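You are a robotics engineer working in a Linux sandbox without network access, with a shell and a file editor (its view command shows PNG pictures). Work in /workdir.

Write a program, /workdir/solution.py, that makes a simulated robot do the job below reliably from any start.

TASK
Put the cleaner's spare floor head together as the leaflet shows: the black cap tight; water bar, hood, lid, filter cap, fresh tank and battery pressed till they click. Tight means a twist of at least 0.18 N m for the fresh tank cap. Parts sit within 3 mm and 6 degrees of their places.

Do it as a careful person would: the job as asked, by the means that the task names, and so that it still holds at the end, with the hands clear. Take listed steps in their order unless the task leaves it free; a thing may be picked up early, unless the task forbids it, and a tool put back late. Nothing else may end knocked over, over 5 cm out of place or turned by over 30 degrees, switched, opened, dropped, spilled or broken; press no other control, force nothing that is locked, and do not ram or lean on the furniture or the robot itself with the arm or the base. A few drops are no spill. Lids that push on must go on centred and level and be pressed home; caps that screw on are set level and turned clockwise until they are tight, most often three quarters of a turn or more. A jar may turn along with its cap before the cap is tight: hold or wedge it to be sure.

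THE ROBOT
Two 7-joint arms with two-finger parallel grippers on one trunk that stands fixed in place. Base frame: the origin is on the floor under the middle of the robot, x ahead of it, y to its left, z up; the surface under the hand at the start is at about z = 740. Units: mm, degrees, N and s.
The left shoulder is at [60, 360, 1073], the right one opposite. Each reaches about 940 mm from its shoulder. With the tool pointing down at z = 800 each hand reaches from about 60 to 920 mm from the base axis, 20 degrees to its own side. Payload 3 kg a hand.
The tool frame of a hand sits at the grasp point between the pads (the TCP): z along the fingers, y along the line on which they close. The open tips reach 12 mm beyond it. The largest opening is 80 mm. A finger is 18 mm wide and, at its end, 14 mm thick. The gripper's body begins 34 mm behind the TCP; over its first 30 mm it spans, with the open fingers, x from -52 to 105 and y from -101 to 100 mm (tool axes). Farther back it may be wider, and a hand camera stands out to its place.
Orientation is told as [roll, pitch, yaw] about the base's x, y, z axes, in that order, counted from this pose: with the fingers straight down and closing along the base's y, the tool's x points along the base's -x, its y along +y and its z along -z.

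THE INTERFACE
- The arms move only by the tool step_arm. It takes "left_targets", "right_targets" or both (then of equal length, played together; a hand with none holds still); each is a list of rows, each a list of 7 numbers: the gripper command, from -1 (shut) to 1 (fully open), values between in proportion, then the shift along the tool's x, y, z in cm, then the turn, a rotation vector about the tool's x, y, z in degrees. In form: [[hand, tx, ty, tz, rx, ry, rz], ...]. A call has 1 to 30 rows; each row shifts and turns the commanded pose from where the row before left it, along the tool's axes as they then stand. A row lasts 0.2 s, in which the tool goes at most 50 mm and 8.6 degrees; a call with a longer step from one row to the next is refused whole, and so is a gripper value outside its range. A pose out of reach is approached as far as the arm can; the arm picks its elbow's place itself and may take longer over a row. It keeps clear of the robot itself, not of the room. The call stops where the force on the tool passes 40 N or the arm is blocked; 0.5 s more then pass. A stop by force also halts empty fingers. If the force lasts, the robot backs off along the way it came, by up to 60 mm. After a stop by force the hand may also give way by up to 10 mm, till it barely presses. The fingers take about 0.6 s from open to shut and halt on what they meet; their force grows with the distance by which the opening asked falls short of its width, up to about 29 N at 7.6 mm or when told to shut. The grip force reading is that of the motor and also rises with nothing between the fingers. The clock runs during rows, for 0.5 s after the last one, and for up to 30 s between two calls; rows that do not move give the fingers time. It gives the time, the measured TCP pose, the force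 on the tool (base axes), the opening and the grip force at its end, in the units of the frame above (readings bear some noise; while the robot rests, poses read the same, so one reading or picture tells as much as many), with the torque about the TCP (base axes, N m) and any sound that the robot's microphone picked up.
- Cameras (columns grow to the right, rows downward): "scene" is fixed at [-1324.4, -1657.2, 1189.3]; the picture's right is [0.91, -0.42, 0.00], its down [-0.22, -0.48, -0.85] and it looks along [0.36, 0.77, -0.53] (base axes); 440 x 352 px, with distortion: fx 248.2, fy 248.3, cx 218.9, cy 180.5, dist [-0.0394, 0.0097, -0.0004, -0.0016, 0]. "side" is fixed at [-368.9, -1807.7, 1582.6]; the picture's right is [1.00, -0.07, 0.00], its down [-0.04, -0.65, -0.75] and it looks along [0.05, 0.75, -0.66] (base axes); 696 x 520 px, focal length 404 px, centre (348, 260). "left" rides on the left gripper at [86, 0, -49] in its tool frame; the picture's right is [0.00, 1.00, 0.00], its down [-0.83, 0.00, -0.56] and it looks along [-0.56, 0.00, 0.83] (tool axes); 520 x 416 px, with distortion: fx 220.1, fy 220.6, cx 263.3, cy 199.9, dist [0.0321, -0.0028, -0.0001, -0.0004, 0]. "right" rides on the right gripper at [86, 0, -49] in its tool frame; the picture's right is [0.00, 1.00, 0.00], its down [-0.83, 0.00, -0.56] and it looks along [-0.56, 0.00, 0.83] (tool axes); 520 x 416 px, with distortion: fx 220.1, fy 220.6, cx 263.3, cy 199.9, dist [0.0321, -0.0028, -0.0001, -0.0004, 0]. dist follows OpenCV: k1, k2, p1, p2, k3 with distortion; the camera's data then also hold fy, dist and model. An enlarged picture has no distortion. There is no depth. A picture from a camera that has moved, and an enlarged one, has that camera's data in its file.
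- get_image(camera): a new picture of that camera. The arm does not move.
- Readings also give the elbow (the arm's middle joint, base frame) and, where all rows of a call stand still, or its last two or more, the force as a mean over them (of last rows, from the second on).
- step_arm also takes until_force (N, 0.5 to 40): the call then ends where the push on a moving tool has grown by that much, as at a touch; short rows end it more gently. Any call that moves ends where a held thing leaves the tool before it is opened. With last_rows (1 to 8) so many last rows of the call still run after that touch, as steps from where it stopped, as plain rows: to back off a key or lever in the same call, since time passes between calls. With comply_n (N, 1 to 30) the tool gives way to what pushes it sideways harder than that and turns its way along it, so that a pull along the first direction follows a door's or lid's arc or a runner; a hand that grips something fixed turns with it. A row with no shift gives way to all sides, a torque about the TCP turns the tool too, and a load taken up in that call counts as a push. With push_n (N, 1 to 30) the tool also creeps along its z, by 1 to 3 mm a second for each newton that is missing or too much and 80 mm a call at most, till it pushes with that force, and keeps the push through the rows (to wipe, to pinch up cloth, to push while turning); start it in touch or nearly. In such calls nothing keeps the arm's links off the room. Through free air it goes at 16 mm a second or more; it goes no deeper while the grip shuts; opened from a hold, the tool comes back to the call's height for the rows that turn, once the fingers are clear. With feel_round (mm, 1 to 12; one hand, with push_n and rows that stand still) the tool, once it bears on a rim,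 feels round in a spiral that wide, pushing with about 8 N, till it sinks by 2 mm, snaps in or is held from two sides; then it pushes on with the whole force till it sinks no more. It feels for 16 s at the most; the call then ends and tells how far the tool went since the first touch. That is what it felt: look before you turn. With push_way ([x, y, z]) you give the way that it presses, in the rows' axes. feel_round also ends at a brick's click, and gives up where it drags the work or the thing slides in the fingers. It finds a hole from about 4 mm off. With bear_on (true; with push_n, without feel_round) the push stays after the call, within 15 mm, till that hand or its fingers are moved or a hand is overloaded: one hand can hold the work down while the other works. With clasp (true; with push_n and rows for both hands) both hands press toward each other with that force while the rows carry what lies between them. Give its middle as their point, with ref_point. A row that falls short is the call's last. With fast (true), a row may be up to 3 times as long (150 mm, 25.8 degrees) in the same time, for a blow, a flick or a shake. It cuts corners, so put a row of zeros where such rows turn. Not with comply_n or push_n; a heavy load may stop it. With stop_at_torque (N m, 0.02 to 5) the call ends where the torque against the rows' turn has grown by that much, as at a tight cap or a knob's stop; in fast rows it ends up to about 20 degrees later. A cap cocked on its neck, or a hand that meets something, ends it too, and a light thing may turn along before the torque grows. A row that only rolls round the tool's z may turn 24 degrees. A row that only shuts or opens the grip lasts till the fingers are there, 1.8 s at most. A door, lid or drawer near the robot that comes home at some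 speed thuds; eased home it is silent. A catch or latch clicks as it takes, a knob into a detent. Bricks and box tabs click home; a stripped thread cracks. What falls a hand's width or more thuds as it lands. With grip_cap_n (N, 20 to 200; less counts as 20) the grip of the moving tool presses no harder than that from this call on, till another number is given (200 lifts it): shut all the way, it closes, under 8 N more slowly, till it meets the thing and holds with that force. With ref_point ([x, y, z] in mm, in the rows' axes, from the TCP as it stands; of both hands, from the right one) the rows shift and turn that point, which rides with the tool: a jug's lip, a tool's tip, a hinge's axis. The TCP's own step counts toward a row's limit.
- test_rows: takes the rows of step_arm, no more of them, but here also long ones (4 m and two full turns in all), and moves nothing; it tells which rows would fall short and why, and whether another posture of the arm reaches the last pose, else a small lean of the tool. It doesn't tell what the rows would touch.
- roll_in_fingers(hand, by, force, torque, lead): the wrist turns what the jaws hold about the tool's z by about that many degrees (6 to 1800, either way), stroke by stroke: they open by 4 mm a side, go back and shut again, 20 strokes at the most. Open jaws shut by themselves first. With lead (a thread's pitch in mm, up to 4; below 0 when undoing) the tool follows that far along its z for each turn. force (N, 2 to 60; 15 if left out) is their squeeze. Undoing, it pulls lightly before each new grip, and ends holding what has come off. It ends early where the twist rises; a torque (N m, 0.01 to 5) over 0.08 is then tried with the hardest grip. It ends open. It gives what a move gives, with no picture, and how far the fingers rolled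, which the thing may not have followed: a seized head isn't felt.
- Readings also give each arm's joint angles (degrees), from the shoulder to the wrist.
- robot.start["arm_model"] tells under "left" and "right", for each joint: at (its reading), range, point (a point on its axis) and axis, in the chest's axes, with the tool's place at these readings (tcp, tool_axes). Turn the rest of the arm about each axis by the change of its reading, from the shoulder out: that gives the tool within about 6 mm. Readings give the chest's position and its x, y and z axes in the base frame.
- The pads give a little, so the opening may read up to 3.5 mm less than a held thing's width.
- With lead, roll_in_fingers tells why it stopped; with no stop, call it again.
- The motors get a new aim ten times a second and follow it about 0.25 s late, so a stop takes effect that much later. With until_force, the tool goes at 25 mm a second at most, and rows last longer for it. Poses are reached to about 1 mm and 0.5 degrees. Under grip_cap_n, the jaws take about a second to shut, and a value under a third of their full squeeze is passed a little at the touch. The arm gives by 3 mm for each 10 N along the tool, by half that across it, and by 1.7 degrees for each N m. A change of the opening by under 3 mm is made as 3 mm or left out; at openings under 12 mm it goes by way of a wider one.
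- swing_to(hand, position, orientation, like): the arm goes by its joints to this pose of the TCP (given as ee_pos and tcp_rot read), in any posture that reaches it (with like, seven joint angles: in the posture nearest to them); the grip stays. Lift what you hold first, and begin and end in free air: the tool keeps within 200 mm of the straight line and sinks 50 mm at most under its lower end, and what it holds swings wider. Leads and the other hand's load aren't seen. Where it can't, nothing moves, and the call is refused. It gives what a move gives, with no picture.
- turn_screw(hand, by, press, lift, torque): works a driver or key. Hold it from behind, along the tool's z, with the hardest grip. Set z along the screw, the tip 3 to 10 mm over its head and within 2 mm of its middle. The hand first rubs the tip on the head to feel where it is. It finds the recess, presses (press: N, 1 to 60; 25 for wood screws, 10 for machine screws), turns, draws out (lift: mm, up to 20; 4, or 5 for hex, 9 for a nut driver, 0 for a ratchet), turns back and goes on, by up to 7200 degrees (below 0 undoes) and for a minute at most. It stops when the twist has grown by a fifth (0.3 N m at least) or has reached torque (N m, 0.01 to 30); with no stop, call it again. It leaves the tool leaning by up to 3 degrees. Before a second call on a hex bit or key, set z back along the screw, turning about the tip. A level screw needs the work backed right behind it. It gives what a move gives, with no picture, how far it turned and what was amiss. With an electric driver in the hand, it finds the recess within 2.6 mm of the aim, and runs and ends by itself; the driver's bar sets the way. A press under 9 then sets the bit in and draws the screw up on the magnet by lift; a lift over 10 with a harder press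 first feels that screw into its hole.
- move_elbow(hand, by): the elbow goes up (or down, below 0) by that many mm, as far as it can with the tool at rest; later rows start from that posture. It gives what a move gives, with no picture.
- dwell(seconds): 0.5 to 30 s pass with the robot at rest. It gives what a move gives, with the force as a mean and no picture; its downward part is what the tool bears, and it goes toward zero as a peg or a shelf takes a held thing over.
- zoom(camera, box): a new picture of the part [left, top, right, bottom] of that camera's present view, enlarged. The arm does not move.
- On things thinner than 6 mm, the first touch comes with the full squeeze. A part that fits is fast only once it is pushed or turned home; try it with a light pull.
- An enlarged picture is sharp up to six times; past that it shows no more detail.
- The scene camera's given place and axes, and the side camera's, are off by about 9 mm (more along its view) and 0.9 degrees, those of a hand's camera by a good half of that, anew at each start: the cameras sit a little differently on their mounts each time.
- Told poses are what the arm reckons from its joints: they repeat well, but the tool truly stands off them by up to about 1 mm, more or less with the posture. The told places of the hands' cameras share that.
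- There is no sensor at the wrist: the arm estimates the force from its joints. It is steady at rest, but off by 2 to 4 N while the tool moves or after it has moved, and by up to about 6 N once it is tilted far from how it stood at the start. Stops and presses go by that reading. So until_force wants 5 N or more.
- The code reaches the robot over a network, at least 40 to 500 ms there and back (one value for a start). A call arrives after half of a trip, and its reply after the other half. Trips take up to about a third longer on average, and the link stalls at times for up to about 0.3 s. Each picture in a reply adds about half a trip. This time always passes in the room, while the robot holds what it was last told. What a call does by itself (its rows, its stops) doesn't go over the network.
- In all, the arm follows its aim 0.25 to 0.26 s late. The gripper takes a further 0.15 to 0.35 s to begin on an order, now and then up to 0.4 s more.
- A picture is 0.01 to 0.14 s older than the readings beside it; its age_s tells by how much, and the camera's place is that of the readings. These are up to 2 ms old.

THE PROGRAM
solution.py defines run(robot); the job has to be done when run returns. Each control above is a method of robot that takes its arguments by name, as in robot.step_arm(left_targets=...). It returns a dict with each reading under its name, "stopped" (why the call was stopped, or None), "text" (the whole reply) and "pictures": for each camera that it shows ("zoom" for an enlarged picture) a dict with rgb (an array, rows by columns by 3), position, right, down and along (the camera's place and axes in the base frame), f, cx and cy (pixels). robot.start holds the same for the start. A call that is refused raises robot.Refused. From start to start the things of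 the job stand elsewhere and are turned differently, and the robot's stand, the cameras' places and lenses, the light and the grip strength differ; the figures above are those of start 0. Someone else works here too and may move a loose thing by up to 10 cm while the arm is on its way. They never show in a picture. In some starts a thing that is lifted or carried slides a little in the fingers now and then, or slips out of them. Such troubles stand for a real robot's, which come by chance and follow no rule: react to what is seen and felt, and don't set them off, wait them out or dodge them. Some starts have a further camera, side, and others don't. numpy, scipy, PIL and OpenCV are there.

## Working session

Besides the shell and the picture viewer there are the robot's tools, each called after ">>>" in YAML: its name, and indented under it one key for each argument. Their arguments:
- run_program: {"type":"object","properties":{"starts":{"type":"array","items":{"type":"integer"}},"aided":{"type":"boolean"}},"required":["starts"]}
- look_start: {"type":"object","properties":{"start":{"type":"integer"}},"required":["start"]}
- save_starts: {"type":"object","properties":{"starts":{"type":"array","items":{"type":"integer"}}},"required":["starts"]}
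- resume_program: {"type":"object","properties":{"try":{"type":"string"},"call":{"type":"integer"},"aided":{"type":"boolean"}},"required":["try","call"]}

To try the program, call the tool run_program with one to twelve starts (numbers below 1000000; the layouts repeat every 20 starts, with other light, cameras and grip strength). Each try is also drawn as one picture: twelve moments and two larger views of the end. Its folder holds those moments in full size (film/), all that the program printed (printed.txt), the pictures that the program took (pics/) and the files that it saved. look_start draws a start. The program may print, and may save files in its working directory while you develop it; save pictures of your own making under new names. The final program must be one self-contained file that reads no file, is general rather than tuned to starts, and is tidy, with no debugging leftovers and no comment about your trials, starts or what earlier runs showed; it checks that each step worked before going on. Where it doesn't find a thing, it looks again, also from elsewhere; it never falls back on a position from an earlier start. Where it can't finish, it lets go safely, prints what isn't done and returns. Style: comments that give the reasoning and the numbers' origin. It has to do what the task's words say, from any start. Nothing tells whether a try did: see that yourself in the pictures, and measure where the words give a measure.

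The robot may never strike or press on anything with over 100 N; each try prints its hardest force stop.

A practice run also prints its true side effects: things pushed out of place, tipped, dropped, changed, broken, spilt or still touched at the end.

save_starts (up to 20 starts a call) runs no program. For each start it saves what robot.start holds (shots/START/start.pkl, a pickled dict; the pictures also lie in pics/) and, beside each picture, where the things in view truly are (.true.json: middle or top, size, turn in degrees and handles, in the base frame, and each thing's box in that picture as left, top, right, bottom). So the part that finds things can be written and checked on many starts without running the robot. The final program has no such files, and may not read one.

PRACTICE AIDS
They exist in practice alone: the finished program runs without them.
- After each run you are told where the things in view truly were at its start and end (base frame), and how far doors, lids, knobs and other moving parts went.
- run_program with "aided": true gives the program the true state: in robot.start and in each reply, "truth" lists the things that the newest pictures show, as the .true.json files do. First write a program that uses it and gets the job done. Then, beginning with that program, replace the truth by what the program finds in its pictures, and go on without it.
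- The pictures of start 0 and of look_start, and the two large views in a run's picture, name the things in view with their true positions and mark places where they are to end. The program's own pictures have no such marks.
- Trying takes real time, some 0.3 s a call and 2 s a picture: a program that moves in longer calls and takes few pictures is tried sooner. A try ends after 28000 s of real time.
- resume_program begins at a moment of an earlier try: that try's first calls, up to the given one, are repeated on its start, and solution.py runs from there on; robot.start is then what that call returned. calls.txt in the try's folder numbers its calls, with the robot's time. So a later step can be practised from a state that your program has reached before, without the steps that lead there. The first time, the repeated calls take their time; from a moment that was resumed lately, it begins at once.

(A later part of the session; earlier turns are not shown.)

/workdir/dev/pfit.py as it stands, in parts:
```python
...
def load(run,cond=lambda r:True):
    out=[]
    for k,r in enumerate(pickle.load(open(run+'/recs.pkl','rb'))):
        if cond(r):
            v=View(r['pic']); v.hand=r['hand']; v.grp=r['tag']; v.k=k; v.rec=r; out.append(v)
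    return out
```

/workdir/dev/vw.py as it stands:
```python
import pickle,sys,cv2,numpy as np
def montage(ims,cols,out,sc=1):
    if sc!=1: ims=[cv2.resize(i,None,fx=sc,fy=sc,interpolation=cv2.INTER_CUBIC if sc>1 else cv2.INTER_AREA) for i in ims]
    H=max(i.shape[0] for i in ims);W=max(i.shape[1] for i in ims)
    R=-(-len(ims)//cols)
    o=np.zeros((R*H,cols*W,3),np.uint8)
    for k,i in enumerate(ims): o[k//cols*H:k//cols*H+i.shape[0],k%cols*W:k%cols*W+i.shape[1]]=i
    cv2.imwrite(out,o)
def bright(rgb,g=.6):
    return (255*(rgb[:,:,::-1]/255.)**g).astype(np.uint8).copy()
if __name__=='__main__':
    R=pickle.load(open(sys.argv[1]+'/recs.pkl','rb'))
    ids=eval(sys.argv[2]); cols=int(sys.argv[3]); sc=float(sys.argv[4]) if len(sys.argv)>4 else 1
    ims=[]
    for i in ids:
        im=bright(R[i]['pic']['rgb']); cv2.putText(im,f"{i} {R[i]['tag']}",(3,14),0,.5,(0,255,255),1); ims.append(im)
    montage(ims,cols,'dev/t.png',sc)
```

View /workdir/dev/sheet0.png

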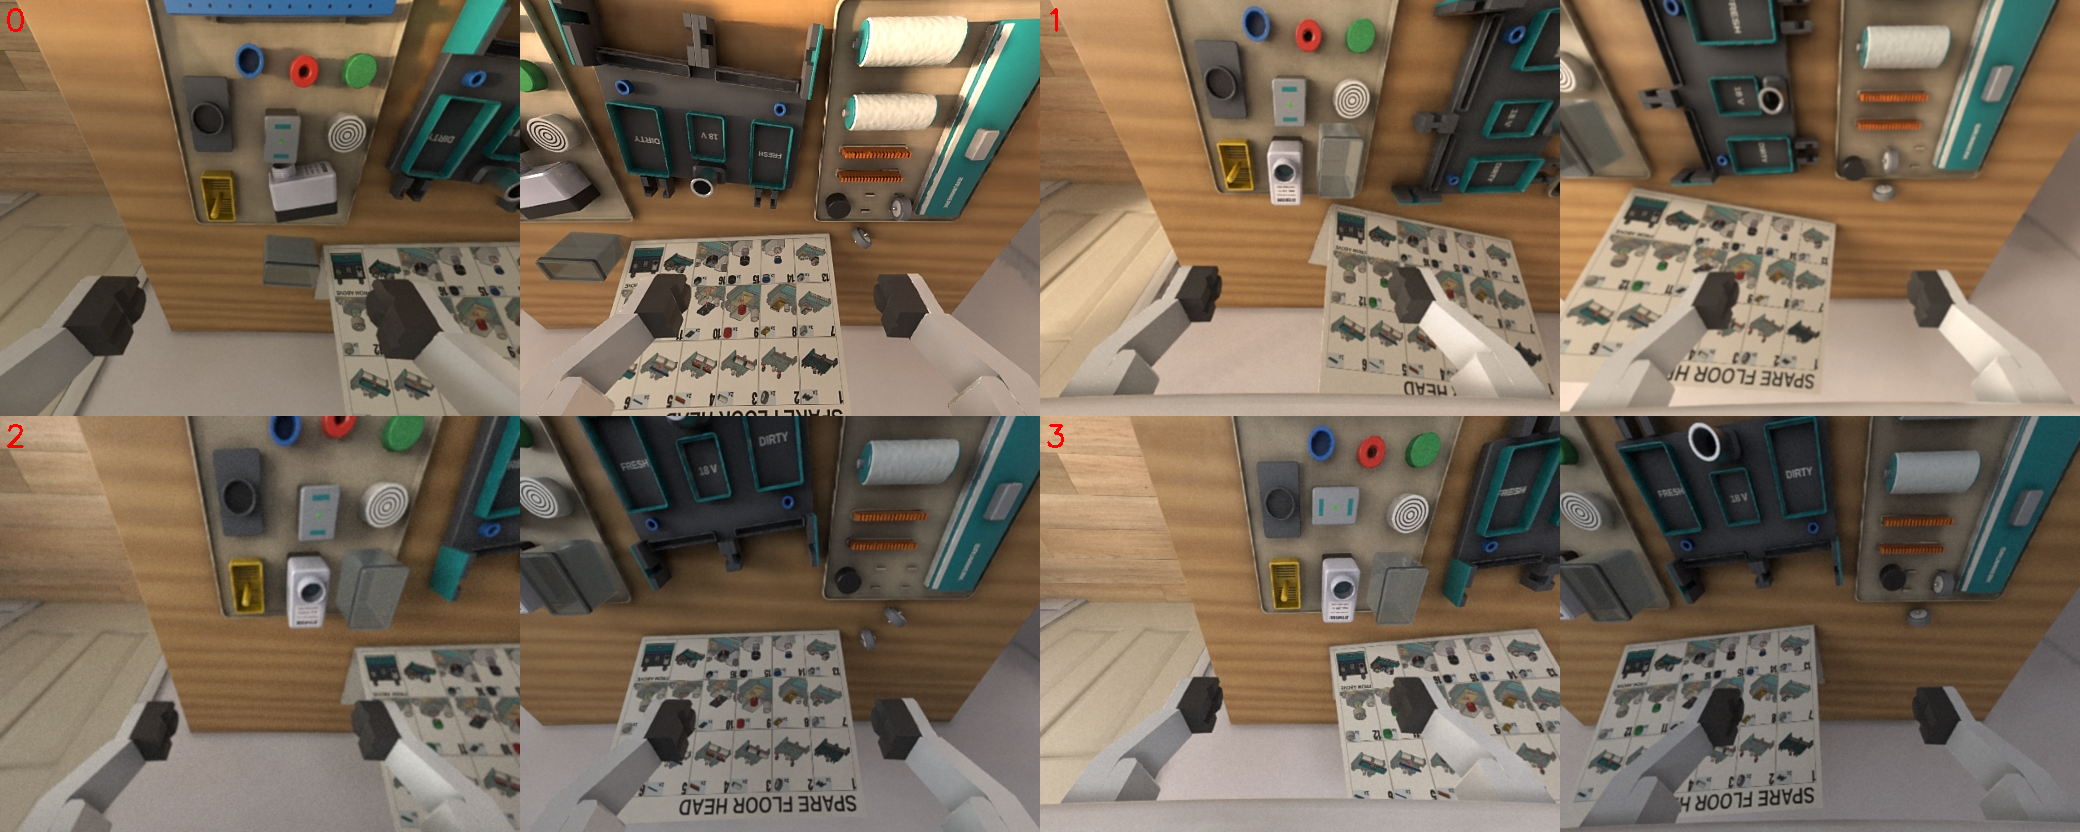

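```bash
cd /workdir && python3 - <<'E'
import pickle
for run in ('005','006'):
    R=pickle.load(open(f'runs/{run}_start18/recs.pkl','rb'))
    print(run,[(i,r['tag'],'z' if r['zoom'] else 'F') for i,r in enumerate(R)])
E
python3 dev/vw.py runs/005_start18 "list(range(77,89))" 4 1; ls runs/004_start0/pics runs/003_start0/pics
```

```text
005 [(0, 'ch0_0', 'F'), (1, 'ch0_0', 'z'), (2, 'ch0_0', 'z'), (3, 'ch0_0', 'z'), (4, 'ch0_0', 'z'), (5, 'ch0_0', 'z'), (6, 'ch0_0', 'z'), (7, 'ch0_35', 'F'), (8, 'ch0_35', 'z'), (9, 'ch0_35', 'z'), (10, 'ch0_35', 'z'), (11, 'ch0_35', 'z'), (12, 'ch0_35', 'z'), (13, 'ch0_35', 'z'), (14, 'ch-45_35', 'F'), (15, 'ch-45_35', 'z'), (16, 'ch-45_35', 'z'), (17, 'ch-45_35', 'z'), (18, 'ch-45_35', 'z'), (19, 'ch-45_35', 'z'), (20, 'ch-45_35', 'z'), (21, 'ch-90_35', 'F'), (22, 'ch-90_35', 'z'), (23, 'ch-90_35', 'z'), (24, 'ch-90_35', 'z'), (25, 'ch-90_35', 'z'), (26, 'ch-90_35', 'z'), (27, 'ch-90_35', 'z'), (28, 'ch-90_0', 'F'), (29, 'ch-90_0', 'z'), (30, 'ch-90_0', 'z'), (31, 'ch-90_0', 'z'), (32, 'ch-90_0', 'z'), (33, 'ch-90_0', 'z'), (34, 'ch-90_0', 'z'), (35, 'ch-120_35', 'F'), (36, 'ch-120_35', 'z'), (37, 'ch-120_35', 'z'), (38, 'ch-120_35', 'z'), (39, 'ch-120_35', 'z'), (40, 'ch-120_35', 'z'), (41, 'ch-120_35', 'z'), (42, 'ch45_35', 'F'), (43, 'ch45_35', 'z'), (44, 'ch45_35', 'z'), (45, 'ch45_35', 'z'), (46, 'ch45_35', 'z'), (47, 'ch45_35', 'z'), (48, 'ch45_35', 'z'), (49, 'ch90_35', 'F'), (50, 'ch90_35', 'z'), (51, 'ch90_35', 'z'), (52, 'ch90_35', 'z'), (53, 'ch90_35', 'z'), (54, 'ch90_35', 'z'), (55, 'ch90_35', 'z'), (56, 'ch90_5', 'F'), (57, 'ch90_5', 'z'), (58, 'ch90_5', 'z'), (59, 'ch90_5', 'z'), (60, 'ch90_5', 'z'), (61, 'ch90_5', 'z'), (62, 'ch90_5', 'z'), (63, 'ch0_-25', 'F'), (64, 'ch0_-25', 'z'), (65, 'ch0_-25', 'z'), (66, 'ch0_-25',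 'z'), (67, 'ch0_-25', 'z'), (68, 'ch0_-25', 'z'), (69, 'ch0_-25', 'z'), (70, 'ch0_60', 'F'), (71, 'ch0_60', 'z'), (72, 'ch0_60', 'z'), (73, 'ch0_60', 'z'), (74, 'ch0_60', 'z'), (75, 'ch0_60', 'z'), (76, 'ch0_60', 'z'), (77, 'finger', 'F'), (78, 'finger', 'z'), (79, 'finger', 'z'), (80, 'finger', 'F'), (81, 'finger', 'z'), (82, 'finger', 'z'), (83, 'finger', 'F'), (84, 'finger', 'z'), (85, 'finger', 'z'), (86, 'finger', 'F'), (87, 'finger', 'z'), (88, 'finger', 'z')]
006 [(0, 'L0_0', 'F'), (1, 'L0_0', 'z'), (2, 'L0_0', 'z'), (3, 'L0_0', 'z'), (4, 'L0_0', 'z'), (5, 'L0_0', 'z'), (6, 'L0_0', 'z'), (7, 'L0_0', 'z'), (8, 'L0_45', 'F'), (9, 'L0_45', 'z'), (10, 'L0_45', 'z'), (11, 'L0_45', 'z'), (12, 'L0_45', 'z'), (13, 'L0_45', 'z'), (14, 'L0_45', 'z'), (15, 'L0_45', 'z'), (16, 'L-90_50', 'F'), (17, 'L-90_50', 'z'), (18, 'L-90_50', 'z'), (19, 'L-90_50', 'z'), (20, 'L-90_50', 'z'), (21, 'L-90_50', 'z'), (22, 'L-90_50', 'z'), (23, 'L-90_50', 'z'), (24, 'L90_50', 'F'), (25, 'L90_50', 'z'), (26, 'L90_50', 'z'), (27, 'L90_50', 'z'), (28, 'L90_50', 'z'), (29, 'L90_50', 'z'), (30, 'L90_50', 'z'), (31, 'L90_50', 'z'), (32, 'L135_45', 'F'), (33, 'L135_45', 'z'), (34, 'L135_45', 'z'), (35, 'L135_45', 'z'), (36, 'L135_45', 'z'), (37, 'L135_45', 'z'), (38, 'L135_45', 'z'), (39, 'L135_45', 'z'), (40, 'L-135_45', 'F'), (41, 'L-135_45', 'z'), (42, 'L-135_45', 'z'), (43, 'L-135_45', 'z'), (44, 'L-135_45', 'z'), (45, 'L-135_45', 'z'), (46, 'L-135_45', 'z'), (47, 'L-135_45', 'z'), (48, 'L45_60', 'F'), (49, 'L45_60', 'z'), (50, 'L45_60', 'z'), (51, 'L45_60', 'z'), (52, 'L45_60', 'z'), (53, 'L45_60', 'z'), (54, 'L45_60', 'z'), (55, 'L45_60', 'z'), (56, 'R0_0', 'F'), (57, 'R0_0', 'z'), (58, 'R0_0', 'z'), (59, 'R0_0', 'z'), (60, 'R0_0', 'z'), (61, 'R0_0', 'z'), (62, 'R0_0', 'z'), (63, 'R0_0', 'z'),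 (64, 'R0_0', 'z'), (65, 'R0_0', 'z'), (66, 'R0_0', 'z'), (67, 'R0_0', 'z'), (68, 'R0_45', 'F'), (69, 'R0_45', 'z'), (70, 'R0_45', 'z'), (71, 'R0_45', 'z'), (72, 'R0_45', 'z'), (73, 'R0_45', 'z'), (74, 'R0_45', 'z'), (75, 'R0_45', 'z'), (76, 'R0_45', 'z'), (77, 'R0_45', 'z'), (78, 'R0_45', 'z'), (79, 'R0_45', 'z'), (80, 'R90_50', 'F'), (81, 'R90_50', 'z'), (82, 'R90_50', 'z'), (83, 'R90_50', 'z'), (84, 'R90_50', 'z'), (85, 'R90_50', 'z'), (86, 'R90_50', 'z'), (87, 'R90_50', 'z'), (88, 'R90_50', 'z'), (89, 'R90_50', 'z'), (90, 'R90_50', 'z'), (91, 'R90_50', 'z'), (92, 'R-90_50', 'F'), (93, 'R-90_50', 'z'), (94, 'R-90_50', 'z'), (95, 'R-90_50', 'z'), (96, 'R-90_50', 'z'), (97, 'R-90_50', 'z'), (98, 'R-90_50', 'z'), (99, 'R-90_50', 'z'), (100, 'R-90_50', 'z'), (101, 'R-90_50', 'z'), (102, 'R-90_50', 'z'), (103, 'R-90_50', 'z'), (104, 'R-135_45', 'F'), (105, 'R-135_45', 'z'), (106, 'R-135_45', 'z'), (107, 'R-135_45', 'z'), (108, 'R-135_45', 'z'), (109, 'R-135_45', 'z'), (110, 'R-135_45', 'z'), (111, 'R-135_45', 'z'), (112, 'R-135_45', 'z'), (113, 'R-135_45', 'z'), (114, 'R-135_45', 'z'), (115, 'R-135_45', 'z'), (116, 'R135_45', 'F'), (117, 'R135_45', 'z'), (118, 'R135_45', 'z'), (119, 'R135_45', 'z'), (120, 'R135_45', 'z'), (121, 'R135_45', 'z'), (122, 'R135_45', 'z'), (123, 'R135_45', 'z'), (124, 'R135_45', 'z'), (125, 'R135_45', 'z'), (126, 'R135_45', 'z'), (127, 'R135_45', 'z'), (128, 'R-45_60', 'F'), (129, 'R-45_60', 'z'), (130, 'R-45_60', 'z'), (131, 'R-45_60', 'z'), (132, 'R-45_60', 'z'), (133, 'R-45_60', 'z'), (134, 'R-45_60', 'z'), (135, 'R-45_60', 'z'), (136, 'R-45_60', 'z'), (137, 'R-45_60', 'z'), (138, 'R-45_60', 'z'), (139, 'R-45_60', 'z'), (140, 'hand', 'F'), (141, 'hand', 'z'), (142, 'hand', 'F'), (143, 'hand', 'z'), (144, 'hand', 'F'), (145, 'hand', 'z'), (146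, 'hand', 'F'), (147, 'hand', 'z'), (148, 'hand0', 'F'), (149, 'hand0', 'z'), (150, 'hand0', 'z'), (151, 'hand-45', 'F'), (152, 'hand-45', 'z'), (153, 'hand-45', 'z'), (154, 'hand-90', 'F'), (155, 'hand-90', 'z'), (156, 'hand-90', 'z'), (157, 'hand45', 'F'), (158, 'hand45', 'z'), (159, 'hand45', 'z'), (160, 'hand90', 'F'), (161, 'hand90', 'z'), (162, 'hand90', 'z')]
runs/003_start0/pics:
000_left.json
000_left.png
000_right.json
000_right.png
000_scene.json
000_scene.png
000_side.json
000_side.png
003_left.json
003_left.png
004_zoom.json
004_zoom.png
005_zoom.json
005_zoom.png
006_zoom.json
006_zoom.png
007_zoom.json
007_zoom.png
008_zoom.json
008_zoom.png
009_zoom.json
009_zoom.png
010_zoom.json
010_zoom.png
011_zoom.json
011_zoom.png
012_zoom.json
012_zoom.png

runs/004_start0/pics:
000_left.json
000_left.png
000_right.json
000_right.png
000_scene.json
000_scene.png
000_side.json
000_side.png
003_left.json
003_left.png
004_zoom.json
004_zoom.png
005_zoom.json
005_zoom.png
006_zoom.json
006_zoom.png
007_zoom.json
007_zoom.png
008_zoom.json
008_zoom.png
009_zoom.json
009_zoom.png
010_zoom.json
010_zoom.png
011_zoom.json
011_zoom.png
012_zoom.json
012_zoom.png
013_zoom.json
013_zoom.png
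014_zoom.json
014_zoom.png
015_zoom.json
015_zoom.png
016_zoom.json
016_zoom.png
017_zoom.json
017_zoom.png
018_zoom.json
018_zoom.png
019_zoom.json
019_zoom.png
020_zoom.json
020_zoom.png
021_zoom.json
021_zoom.png
```

View /workdir/dev/t.png

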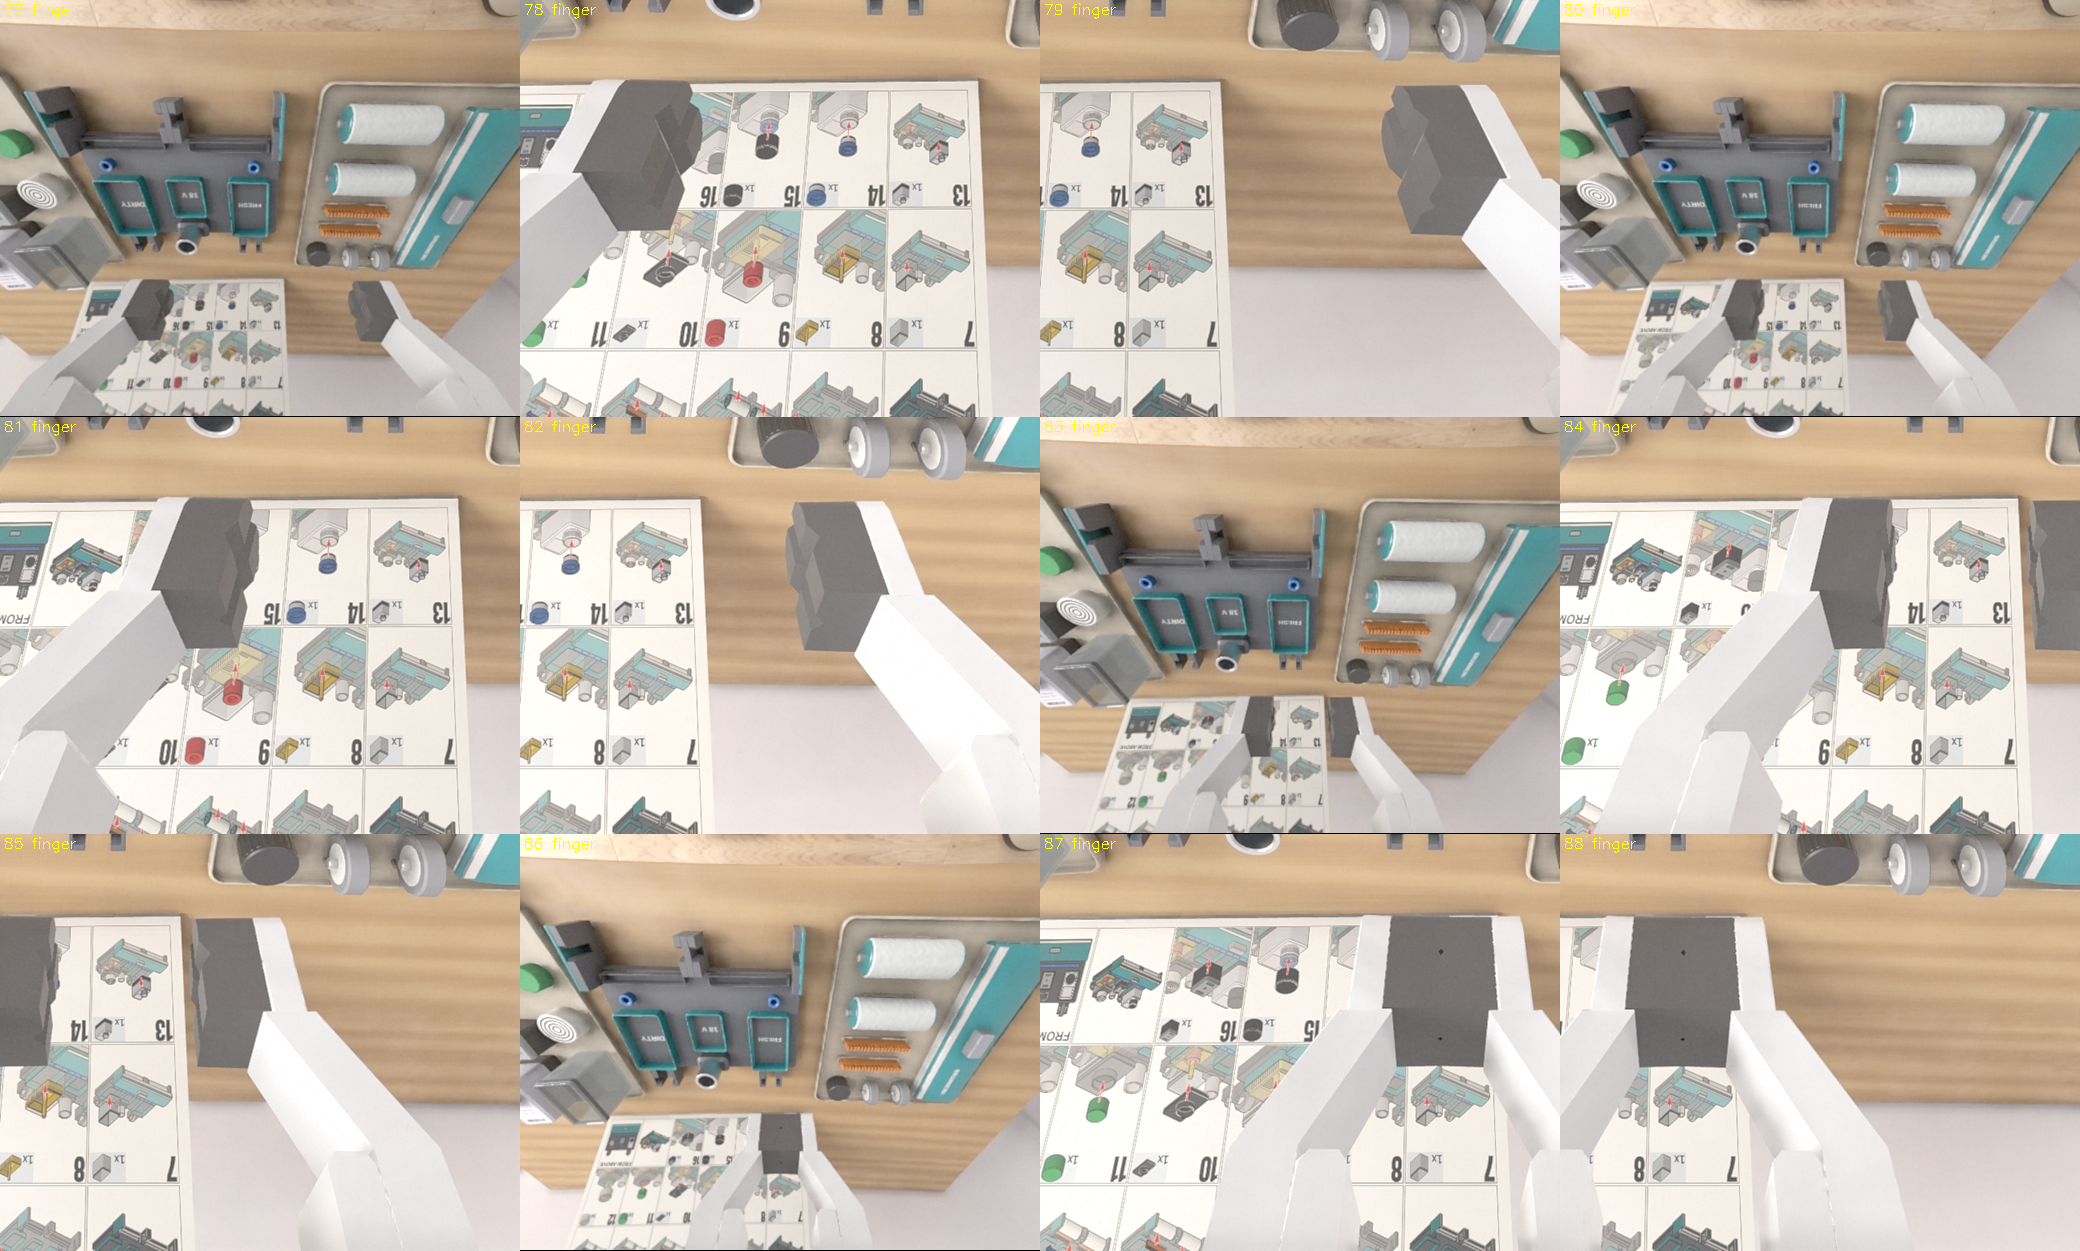

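```bash
cd /workdir && python3 dev/vw.py runs/006_start18 "[4,5,6,12,13,14,20,21,22,28,29,30,36,37,38,44,45,46,52,53,54]" 6 .67
```

```text
(no output)
```

View /workdir/dev/t.png

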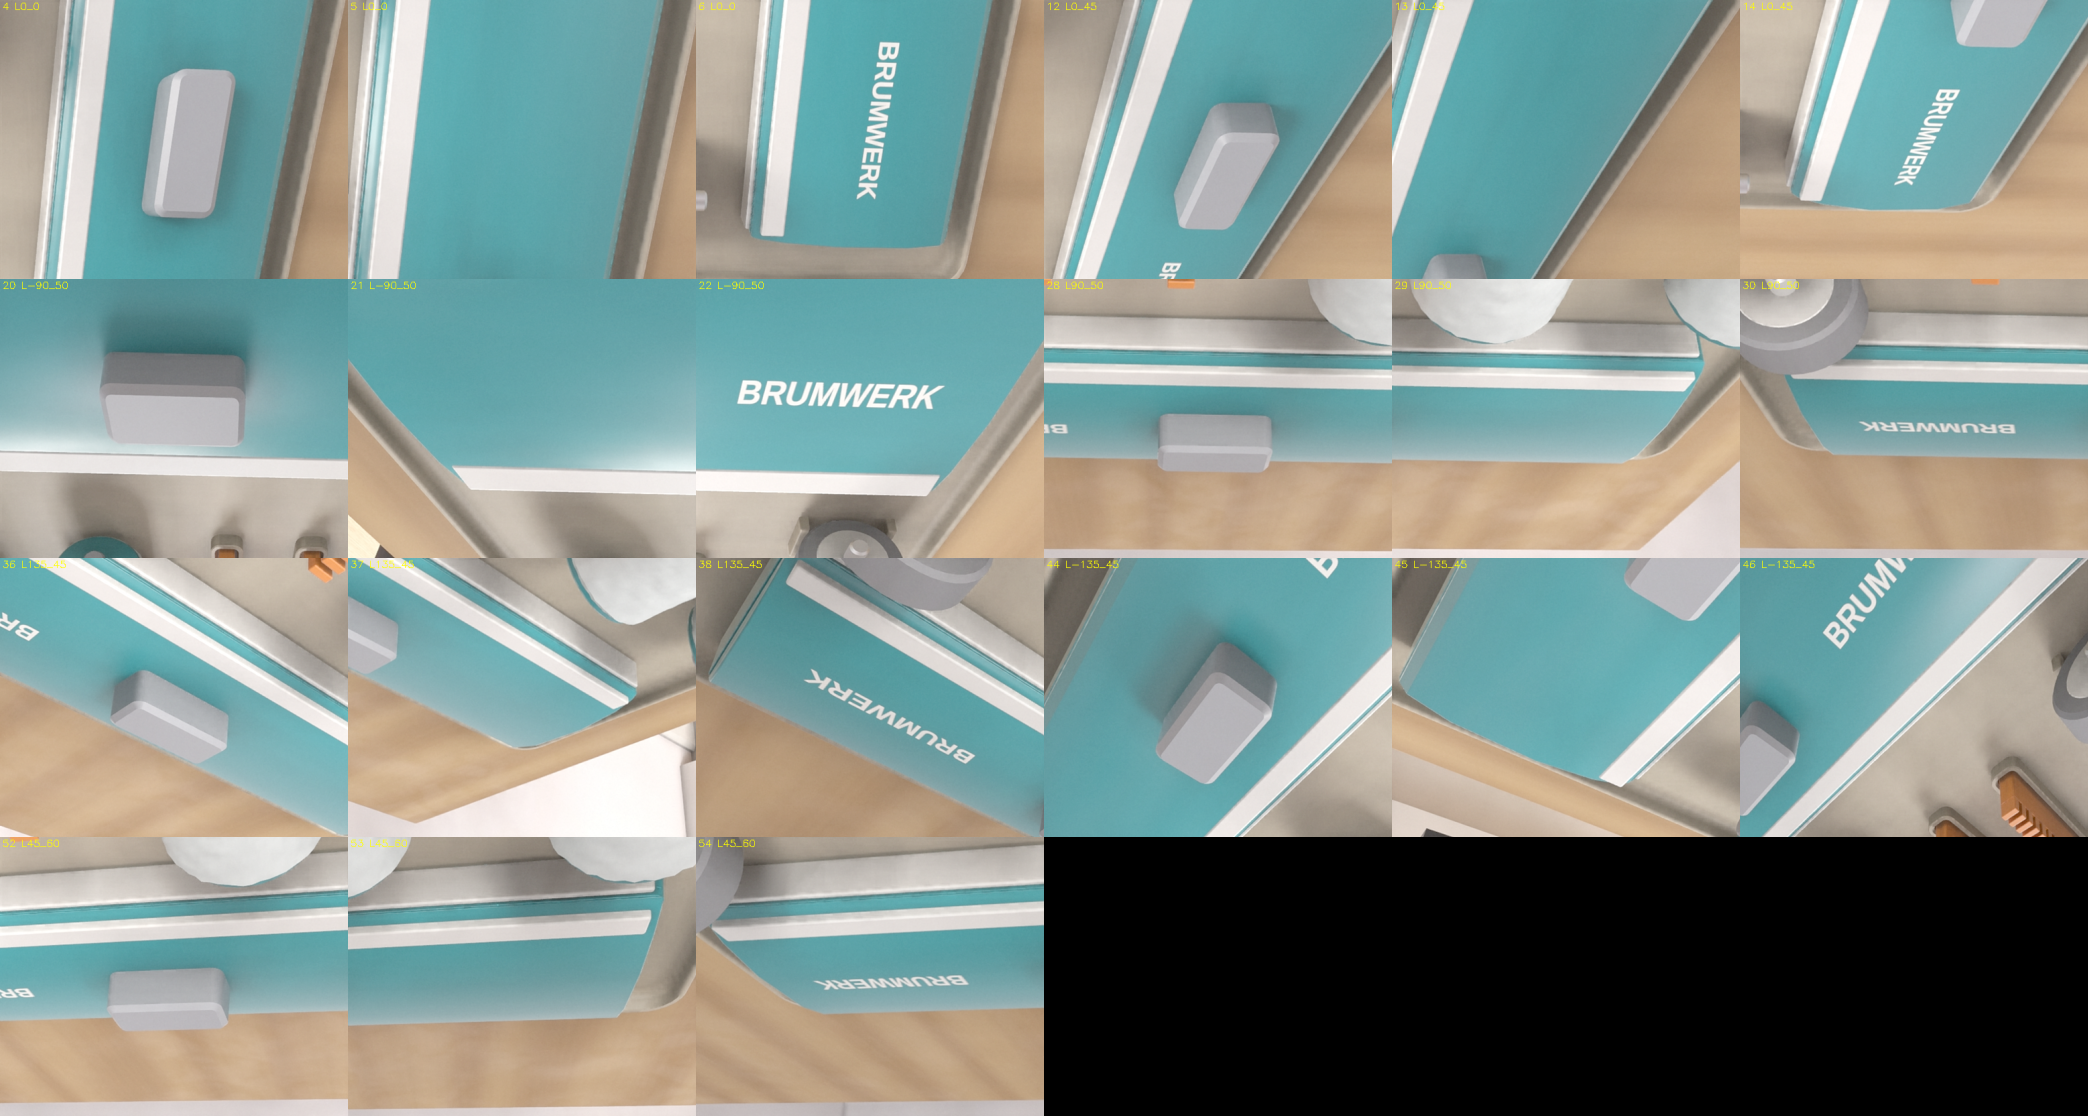

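```bash
cd /workdir && python3 dev/vw.py runs/006_start18 "[149,150,155,156,161,162,152,158]" 4 1
```

```text
(no output)
```

View /workdir/dev/t.png

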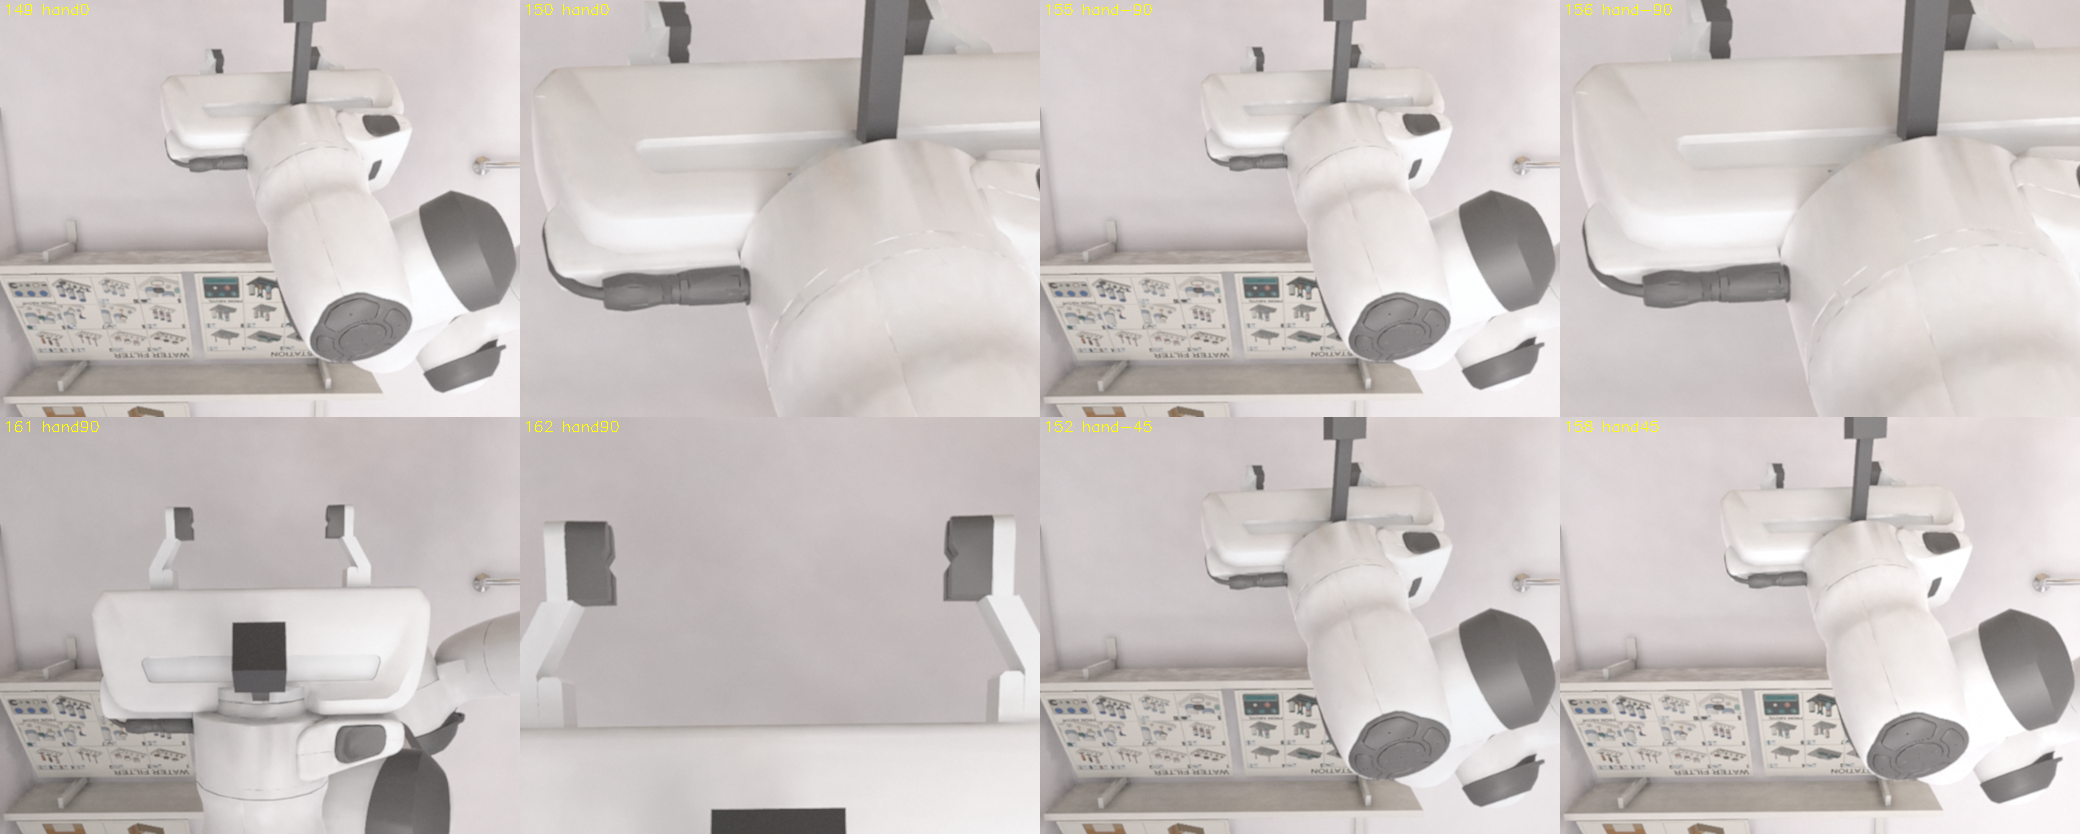

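```bash
cd /workdir && python3 - <<'E'
import pickle,numpy as np,json
s=pickle.load(open('shots/0/start.pkl','rb'))
print(s.keys())
print(json.dumps(s['arm_model'],default=lambda a:a.tolist()))
print(s['text'][:1500])
for k in range(20):
    s=pickle.load(open(f'shots/{k}/start.pkl','rb'))
    print(k,s['left_ee_pos'],s['right_ee_pos'],s['left_tcp_rot'],s['chest position'],s['chest axes'],s['arm_model']['left']['tcp'], list(s['pictures']), s['pictures']['left']['f'], s['pictures']['left']['rgb'].shape)
E
```

```text
dict_keys(['stopped', 'text', 'time_s', 'left_ee_pos', 'left_tcp_rot', 'left_force', 'left_torque', 'left_grip_width', 'left_finger_force', 'left_joint angles', 'left_elbow', 'right_ee_pos', 'right_tcp_rot', 'right_force', 'right_torque', 'right_grip_width', 'right_finger_force', 'right_joint angles', 'right_elbow', 'chest position', 'chest axes', 'pictures', 'arm_model'])
{"left": {"at": [12.02, -9.85, 5.61, 134.33, 1.17, 55.46, 16.92], "range": [[-164.0, 164.0], [-99.0, 99.0], [-164.0, 164.0], [6.0, 174.0], [-164.0, 164.0], [-33.0, 179.0], [-209.0, 119.0]], "point": [[60.0, 360.0, 0.0], [60.0, 360.0, 0.0], [7.2, 371.3, 311.3], [84.6, 346.5, 325.4], [431.6, 239.4, 175.7], [431.6, 239.4, 175.7], [515.8, 213.8, 68.7]], "axis": [[0.0, 0.0, -1.0], [0.2083, 0.9781, 0.0], [0.1672, -0.0356, -0.9853], [0.3015, 0.9533, 0.0167], [-0.7883, 0.2394, 0.5668], [0.2905, 0.9569, -0.0001], [-0.0002, 0.0002, 1.0]], "slides": [false, false, false, false, false, false, false], "tcp": [515.8, 213.8, -31.3], "tool_axes": [[-1.0, -0.0006, -0.0002], [-0.0006, 1.0, -0.0002], [0.0002, -0.0002, -1.0]]}, "right": {"at": [10.08, -9.72, 5.53, 136.11, 1.18, 53.57, 14.88], "range": [[-164.0, 164.0], [-99.0, 99.0], [-164.0, 164.0], [6.0, 174.0], [-164.0, 164.0], [-33.0, 179.0], [-209.0, 119.0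]], "point": [[60.0, -360.0, 0.0], [60.0, -360.0, 0.0], [7.4, -369.3, 311.5], [85.7, -347.3, 325.3], [431.3, -254.0, 163.7], [431.3, -254.0, 163.7], [516.4, -231.5, 56.7]], "axis": [[0.0, 0.0, 1.0], [-0.175, 0.9846, 0.0], [-0.1663, -0.0296, 0.9856], [-0.2678, 0.9634, -0.0163], [0.7777, 0.2061, -0.5938], [-0.256, 0.9667, 0.0003], [0.0, 0.0003, -1.0]], "slides": [false, false, false, false, false, false, false], "tcp": [516.4, -231.4, -43.3], "tool_axes": [[-1.0, 0.0009, 0.0], [0.0009, 1.0, 0.0003], [0.0, 0.0003, -1.0]]}}
time_s: 0.0
left_ee_pos: [515.9, 213.9, 1041.7]
left_tcp_rot: [0.0, 0.0, 0.0]
left_force: [0.0, -0.1, -0.1]
left_torque: [0.01, -0.01, 0.0]
left_grip_width: 80.1
left_finger_force: 0.0
left_joint angles: [12.0, -9.8, 5.6, 134.3, 1.2, 55.5, 16.9]
left_elbow: [85.1, 346.9, 1398.1]
right_ee_pos: [516.2, -231.4, 1029.7]
right_tcp_rot: [0.0, 0.0, -0.1]
right_force: [0.0, 0.1, 0.0]
right_torque: [-0.01, 0.0, 0.0]
right_grip_width: 80.1
right_finger_force: 0.0
right_joint angles: [10.1, -9.7, 5.5, 136.1, 1.2, 53.6, 14.9]
right_elbow: [86.3, -347.0, 1398.1]
chest position: [0.0, 0.0, 1072.9]
chest axes: [[1.0, 0.0, 0.0], [0.0, 1.0, 0.0], [0.0, 0.0, 1.0]]
0 [515.9, 213.9, 1041.7] [516.2, -231.4, 1029.7] [0.0, 0.0, 0.0] [0.0, 0.0, 1072.9] [[1.0, 0.0, 0.0], [0.0, 1.0, 0.0], [0.0, 0.0, 1.0]] [515.8, 213.8, -31.3] ['scene', 'right', 'left', 'side'] 220.1 (416, 520, 3)
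1 [546.4, 198.6, 1080.5] [515.8, -237.1, 1057.7] [0.0, 0.0, 0.2] [-0.0, 0.1, 1073.0] [[1.0, 0.0004, 0.0], [-0.0004, 1.0, 0.0], [0.0, 0.0, 1.0]] [546.7, 198.3, 7.6] ['scene', 'right', 'left', 'side'] 220.1 (416, 520, 3)
2 [545.5, 249.1, 1070.8] [544.0, -237.5, 1030.9] [0.0, 0.0, 0.0] [-0.0, 0.1, 1073.1] [[1.0, 0.0004, 0.0], [-0.0004, 1.0, 0.0], [0.0, 0.0, 1.0]] [545.7, 249.0, -2.3] ['scene', 'right', 'left', 'side'] 220.1 (416, 520, 3)
3 [535.5, 265.1, 1071.9] [532.8, -231.5, 1056.0] [0.0, 0.1, 0.0] [-0.0, 0.0, 1073.0] [[1.0, 0.0, 0.0], [0.0, 1.0, 0.0], [0.0, 0.0, 1.0]] [535.4, 264.9, -1.2] ['scene', 'right', 'left', 'side'] 220.1 (416, 520, 3)
4 [503.3, 242.3, 1079.9] [561.3, -194.6, 1091.0] [0.0, 0.0, 0.0] [0.1, -0.1, 1072.9] [[1.0, 0.0, 0.0], [0.0, 1.0, 0.0], [0.0, 0.0, 1.0]] [503.4, 242.4, 7.0] ['scene', 'right', 'left', 'side'] 220.1 (416, 520, 3)
5 [598.3, 212.6, 1034.1] [474.8, -257.2, 1082.1] [0.0, 0.0, 0.0] [-0.1, -0.0, 1073.0] [[1.0, 0.0, 0.0], [0.0, 1.0, 0.0], [0.0, 0.0, 1.0]] [598.3, 212.6, -39.0] ['scene', 'right', 'left', 'side'] 220.1 (416, 520, 3)
6 [607.5, 216.6, 998.0] [458.6, -274.7, 1037.3] [0.0, 0.0, 0.1] [-0.0, -0.0, 1073.1] [[1.0, 0.0004, 0.0], [-0.0004, 1.0, 0.0], [0.0, 0.0, 1.0]] [607.7, 216.4, -74.9] ['scene', 'right', 'left', 'side'] 220.1 (416, 520, 3)
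7 [459.1, 282.2, 1073.1] [532.1, -120.8, 1006.1] [0.0, 0.0, 0.0] [0.1, 0.0, 1072.9] [[1.0, 0.0004, 0.0], [-0.0004, 1.0, 0.0], [0.0, 0.0, 1.0]] [459.2, 282.2, 0.0] ['scene', 'right', 'left', 'side'] 220.1 (416, 520, 3)
8 [523.4, 141.4, 995.5] [438.7, -278.6, 1040.1] [0.0, 0.1, 0.0] [0.0, -0.0, 1072.9] [[1.0, 0.0004, 0.0], [-0.0004, 1.0, 0.0], [0.0, 0.0, 1.0]] [523.6, 141.3, -77.5] ['scene', 'right', 'left', 'side'] 220.1 (416, 520, 3)
9 [499.7, 252.8, 1034.0] [493.4, -244.5, 1005.1] [0.0, 0.1, -0.2] [-0.0, -0.0, 1073.1] [[1.0, 0.0004, 0.0], [-0.0004, 1.0, 0.0], [0.0, 0.0, 1.0]] [499.9, 252.6, -38.9] ['scene', 'right', 'left', 'side'] 220.1 (416, 520, 3)
10 [499.2, 198.2, 994.6] [600.2, -305.6, 1021.0] [0.0, 0.1, 0.0] [0.0, 0.1, 1073.0] [[1.0, 0.0004, 0.0], [-0.0004, 1.0, 0.0], [0.0, 0.0, 1.0]] [499.4, 198.0, -78.4] ['scene', 'right', 'left', 'side'] 220.1 (416, 520, 3)
11 [503.9, 264.5, 1027.8] [588.6, -239.5, 997.0] [0.0, 0.0, 0.0] [-0.3, 0.1, 1072.9] [[1.0, 0.0, 0.0], [0.0, 1.0, 0.0], [0.0, 0.0, 1.0]] [503.9, 264.5, -45.3] ['scene', 'right', 'left', 'side'] 220.1 (416, 520, 3)
12 [538.5, 325.9, 1016.8] [473.8, -219.1, 1061.5] [0.0, 0.0, 0.1] [0.0, 0.2, 1073.0] [[1.0, 0.0004, 0.0], [-0.0004, 1.0, 0.0], [0.0, 0.0, 1.0]] [538.6, 325.8, -56.2] ['scene', 'right', 'left', 'side'] 220.1 (416, 520, 3)
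13 [537.9, 94.0, 1014.9] [394.3, -355.7, 1046.7] [0.0, 0.0, 0.1] [0.1, 0.2, 1073.2] [[1.0, 0.0004, 0.0], [-0.0004, 1.0, 0.0], [0.0, 0.0, 1.0]] [538.0, 93.8, -58.1] ['scene', 'right', 'left', 'side'] 220.1 (416, 520, 3)
14 [487.2, 180.8, 992.2] [484.3, -178.0, 1041.6] [0.0, 0.0, 0.0] [0.0, 0.1, 1073.1] [[1.0, 0.0004, 0.0], [-0.0004, 1.0, 0.0], [0.0, 0.0, 1.0]] [487.1, 180.7, -80.9] ['scene', 'right', 'left', 'side'] 220.1 (416, 520, 3)
15 [476.8, 204.5, 1037.8] [542.1, -195.8, 1000.2] [0.0, 0.0, 0.0] [0.0, 0.2, 1073.1] [[1.0, 0.0004, 0.0], [-0.0004, 1.0, 0.0], [0.0, 0.0, 1.0]] [476.8, 204.3, -35.3] ['scene', 'right', 'left', 'side'] 220.1 (416, 520, 3)
16 [655.3, 193.6, 1082.9] [574.7, -315.7, 1052.4] [0.0, 0.0, 0.0] [-0.0, 0.1, 1072.9] [[1.0, 0.0004, 0.0], [-0.0004, 1.0, 0.0], [0.0, 0.0, 1.0]] [655.4, 193.6, 9.9] ['scene', 'right', 'left', 'side'] 220.1 (416, 520, 3)
17 [496.7, 296.6, 1082.1] [655.2, -233.0, 999.1] [0.0, 0.0, 0.0] [0.0, 0.0, 1072.9] [[1.0, 0.0004, 0.0], [-0.0004, 1.0, 0.0], [0.0, 0.0, 1.0]] [496.7, 296.4, 9.3] ['scene', 'right', 'left', 'side'] 220.1 (416, 520, 3)
18 [573.2, 187.1, 1087.8] [593.1, -244.5, 993.0] [0.0, -0.1, 0.0] [0.1, 0.0, 1073.1] [[1.0, 0.0004, 0.0], [-0.0004, 1.0, 0.0], [0.0, 0.0, 1.0]] [573.3, 186.8, 14.8] ['scene', 'right', 'left', 'side'] 220.1 (416, 520, 3)
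19 [518.4, 149.5, 1060.3] [567.5, -348.5, 1048.3] [0.0, 0.0, 0.0] [0.0, 0.1, 1073.0] [[1.0, 0.0004, 0.0], [-0.0004, 1.0, 0.0], [0.0, 0.0, 1.0]] [518.6, 149.2, -12.8] ['scene', 'right', 'left', 'side'] 220.1 (416, 520, 3)
```

```bash
cd /workdir && head -40 runs/006_start18/printed.txt; head -20 runs/006_start18/calls.txt | cut -c1-220
```

```text
right move [ 400. -450. 1050.] [399.7, -450.9, 1049.6] [0.2, -0.2, 0.1] None []
left move [651. 400. 971.] [651.7, 400.0, 972.4] [-0.3, 14.0, 0.1] None []
left move [481. 400. 960.] [480.3, 401.1, 960.5] [-0.1, -30.7, 0.0] None []
left move [580. 516. 951.] [580.2, 516.3, 950.5] [0.1, -35.9, -90.5] None []
left move [580. 284. 951.] [580.9, 283.9, 950.8] [0.3, -36.0, 90.0] None []
left move [650. 330. 960.] [649.9, 329.6, 959.2] [0.0, -30.8, 135.1] None []
left move [650. 470. 960.] [650.1, 469.6, 959.6] [0.3, -31.0, -135.2] None []
left move [464. 284. 937.] [494.3, 315.7, 940.1] [-5.3, -44.5, 79.5] None ['left hand out of reach, approached as far as the arm can: row 20 (row 20: joint 7 at its end (1 is at the shoulder); short by 10.0 mm and 7.0 degrees)']
left move [ 450.  400. 1050.] [494.8, 317.2, 940.1] [-5.3, -44.5, 79.6] None ['left hand out of reach, approached as far as the arm can: row 1 (row 1: joint 7 at its end (1 is at the shoulder); short by 13.0 mm and 8.0 degrees)']
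right move [ 611. -220.  991.] [611.9, -219.1, 991.1] [-0.1, 14.2, 0.0] None []
right move [ 427. -220.  974.] [427.1, -219.2, 974.9] [0.1, -30.9, -0.2] None []
right move [ 540. -351.  963.] [539.7, -351.3, 962.8] [0.2, -35.8, 90.3] None []
right move [540. -89. 963.] [539.1, -88.5, 963.8] [0.0, -35.6, -89.8] None []
right move [ 620. -140.  974.] [619.5, -139.9, 973.9] [0.1, -31.1, -135.3] None []
right move [ 620. -300.  974.] [619.6, -298.7, 973.8] [0.1, -31.1, 134.7] None []
right move [411. -91. 947.] [411.1, -92.2, 947.3] [-0.1, -46.1, -45.2] None []
right move [ 450. -300. 1100.] [448.7, -299.9, 1098.2] [0.6, 0.0, 0.0] None []
left move [ 500.  130. 1000.] [494.0, 316.2, 939.4] [-4.8, -44.1, 79.2] None ['left hand out of reach, approached as far as the arm can: row 1 (row 1: joint 7 at its end (1 is at the shoulder); short by 17.0 mm and 8.0 degrees)']
right move [ 500. -125. 1105.] [499.8, -125.3, 1105.7] [-0.1, -70.7, 90.1] None []
right move [ 336.  -66. 1105.] [348.6, -70.4, 1105.6] [0.6, -70.7, 52.2] None ['right hand out of reach, approached as far as the arm can: row 5 (row 5: joint 1, 2, 4 at its end (1 is at the shoulder); short by 14.0 mm and 3.0 degrees)']
right move [ 620.  -78. 1148.] [619.8, -77.5, 1149.9] [-0.2, -60.6, 120.7] None []
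right move [ 410. -116. 1014.] [410.1, -116.9, 1013.9] [156.9, -89.0, -87.0] None []
right move [ 500. -125. 1105.] [499.4, -126.2, 1105.2] [0.0, -70.6, 90.0] None []
left move [ 500.  130. 1000.] [494.3, 316.3, 939.3] [-4.9, -44.1, 79.3] None ['left hand out of reach, approached as far as the arm can: row 1 (row 1: joint 7 at its end (1 is at the shoulder); short by 17.0 mm and 8.0 degrees)']
left move [ 500.  130. 1000.] [493.5, 315.5, 939.1] [-4.9, -43.6, 79.6] None ['left hand out of reach, approached as far as the arm can: row 1 (row 1: joint 7 at its end (1 is at the shoulder); short by 12.0 mm and 8.0 degrees)']
left move [ 500.  130. 1000.] [493.6, 315.8, 937.9] [-4.9, -43.6, 79.7] None ['left hand out of reach, approached as far as the arm can: row 1 (row 1: joint 7 at its end (1 is at the shoulder); short by 9.0 mm and 8.0 degrees)']
left move [ 500.  130. 1000.] [493.4, 314.5, 937.8] [-4.4, -43.3, 79.3] None ['left hand out of reach, approached as far as the arm can: row 1 (row 1: joint 7 at its end (1 is at the shoulder); short by 26.0 mm and 7.0 degrees)']
left move [ 500.  130. 1000.] [499.7, 129.3, 1002.4] [0.0, 0.1, 90.3] None []
1 2.0 s step_arm
2 3.8 s step_arm
3 4.9 s dwell
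4 5.0 s get_image
5 5.2 s zoom
6 5.3 s zoom
7 5.5 s zoom
8 5.6 s zoom
9 5.8 s zoom
10 5.9 s zoom
11 6.1 s zoom
12 8.1 s step_arm
13 9.2 s dwell
14 9.3 s get_image
15 9.4 s zoom
16 9.6 s zoom
17 9.7 s zoom
18 9.9 s zoom
19 10.0 s zoom
20 10.2 s zoom
```

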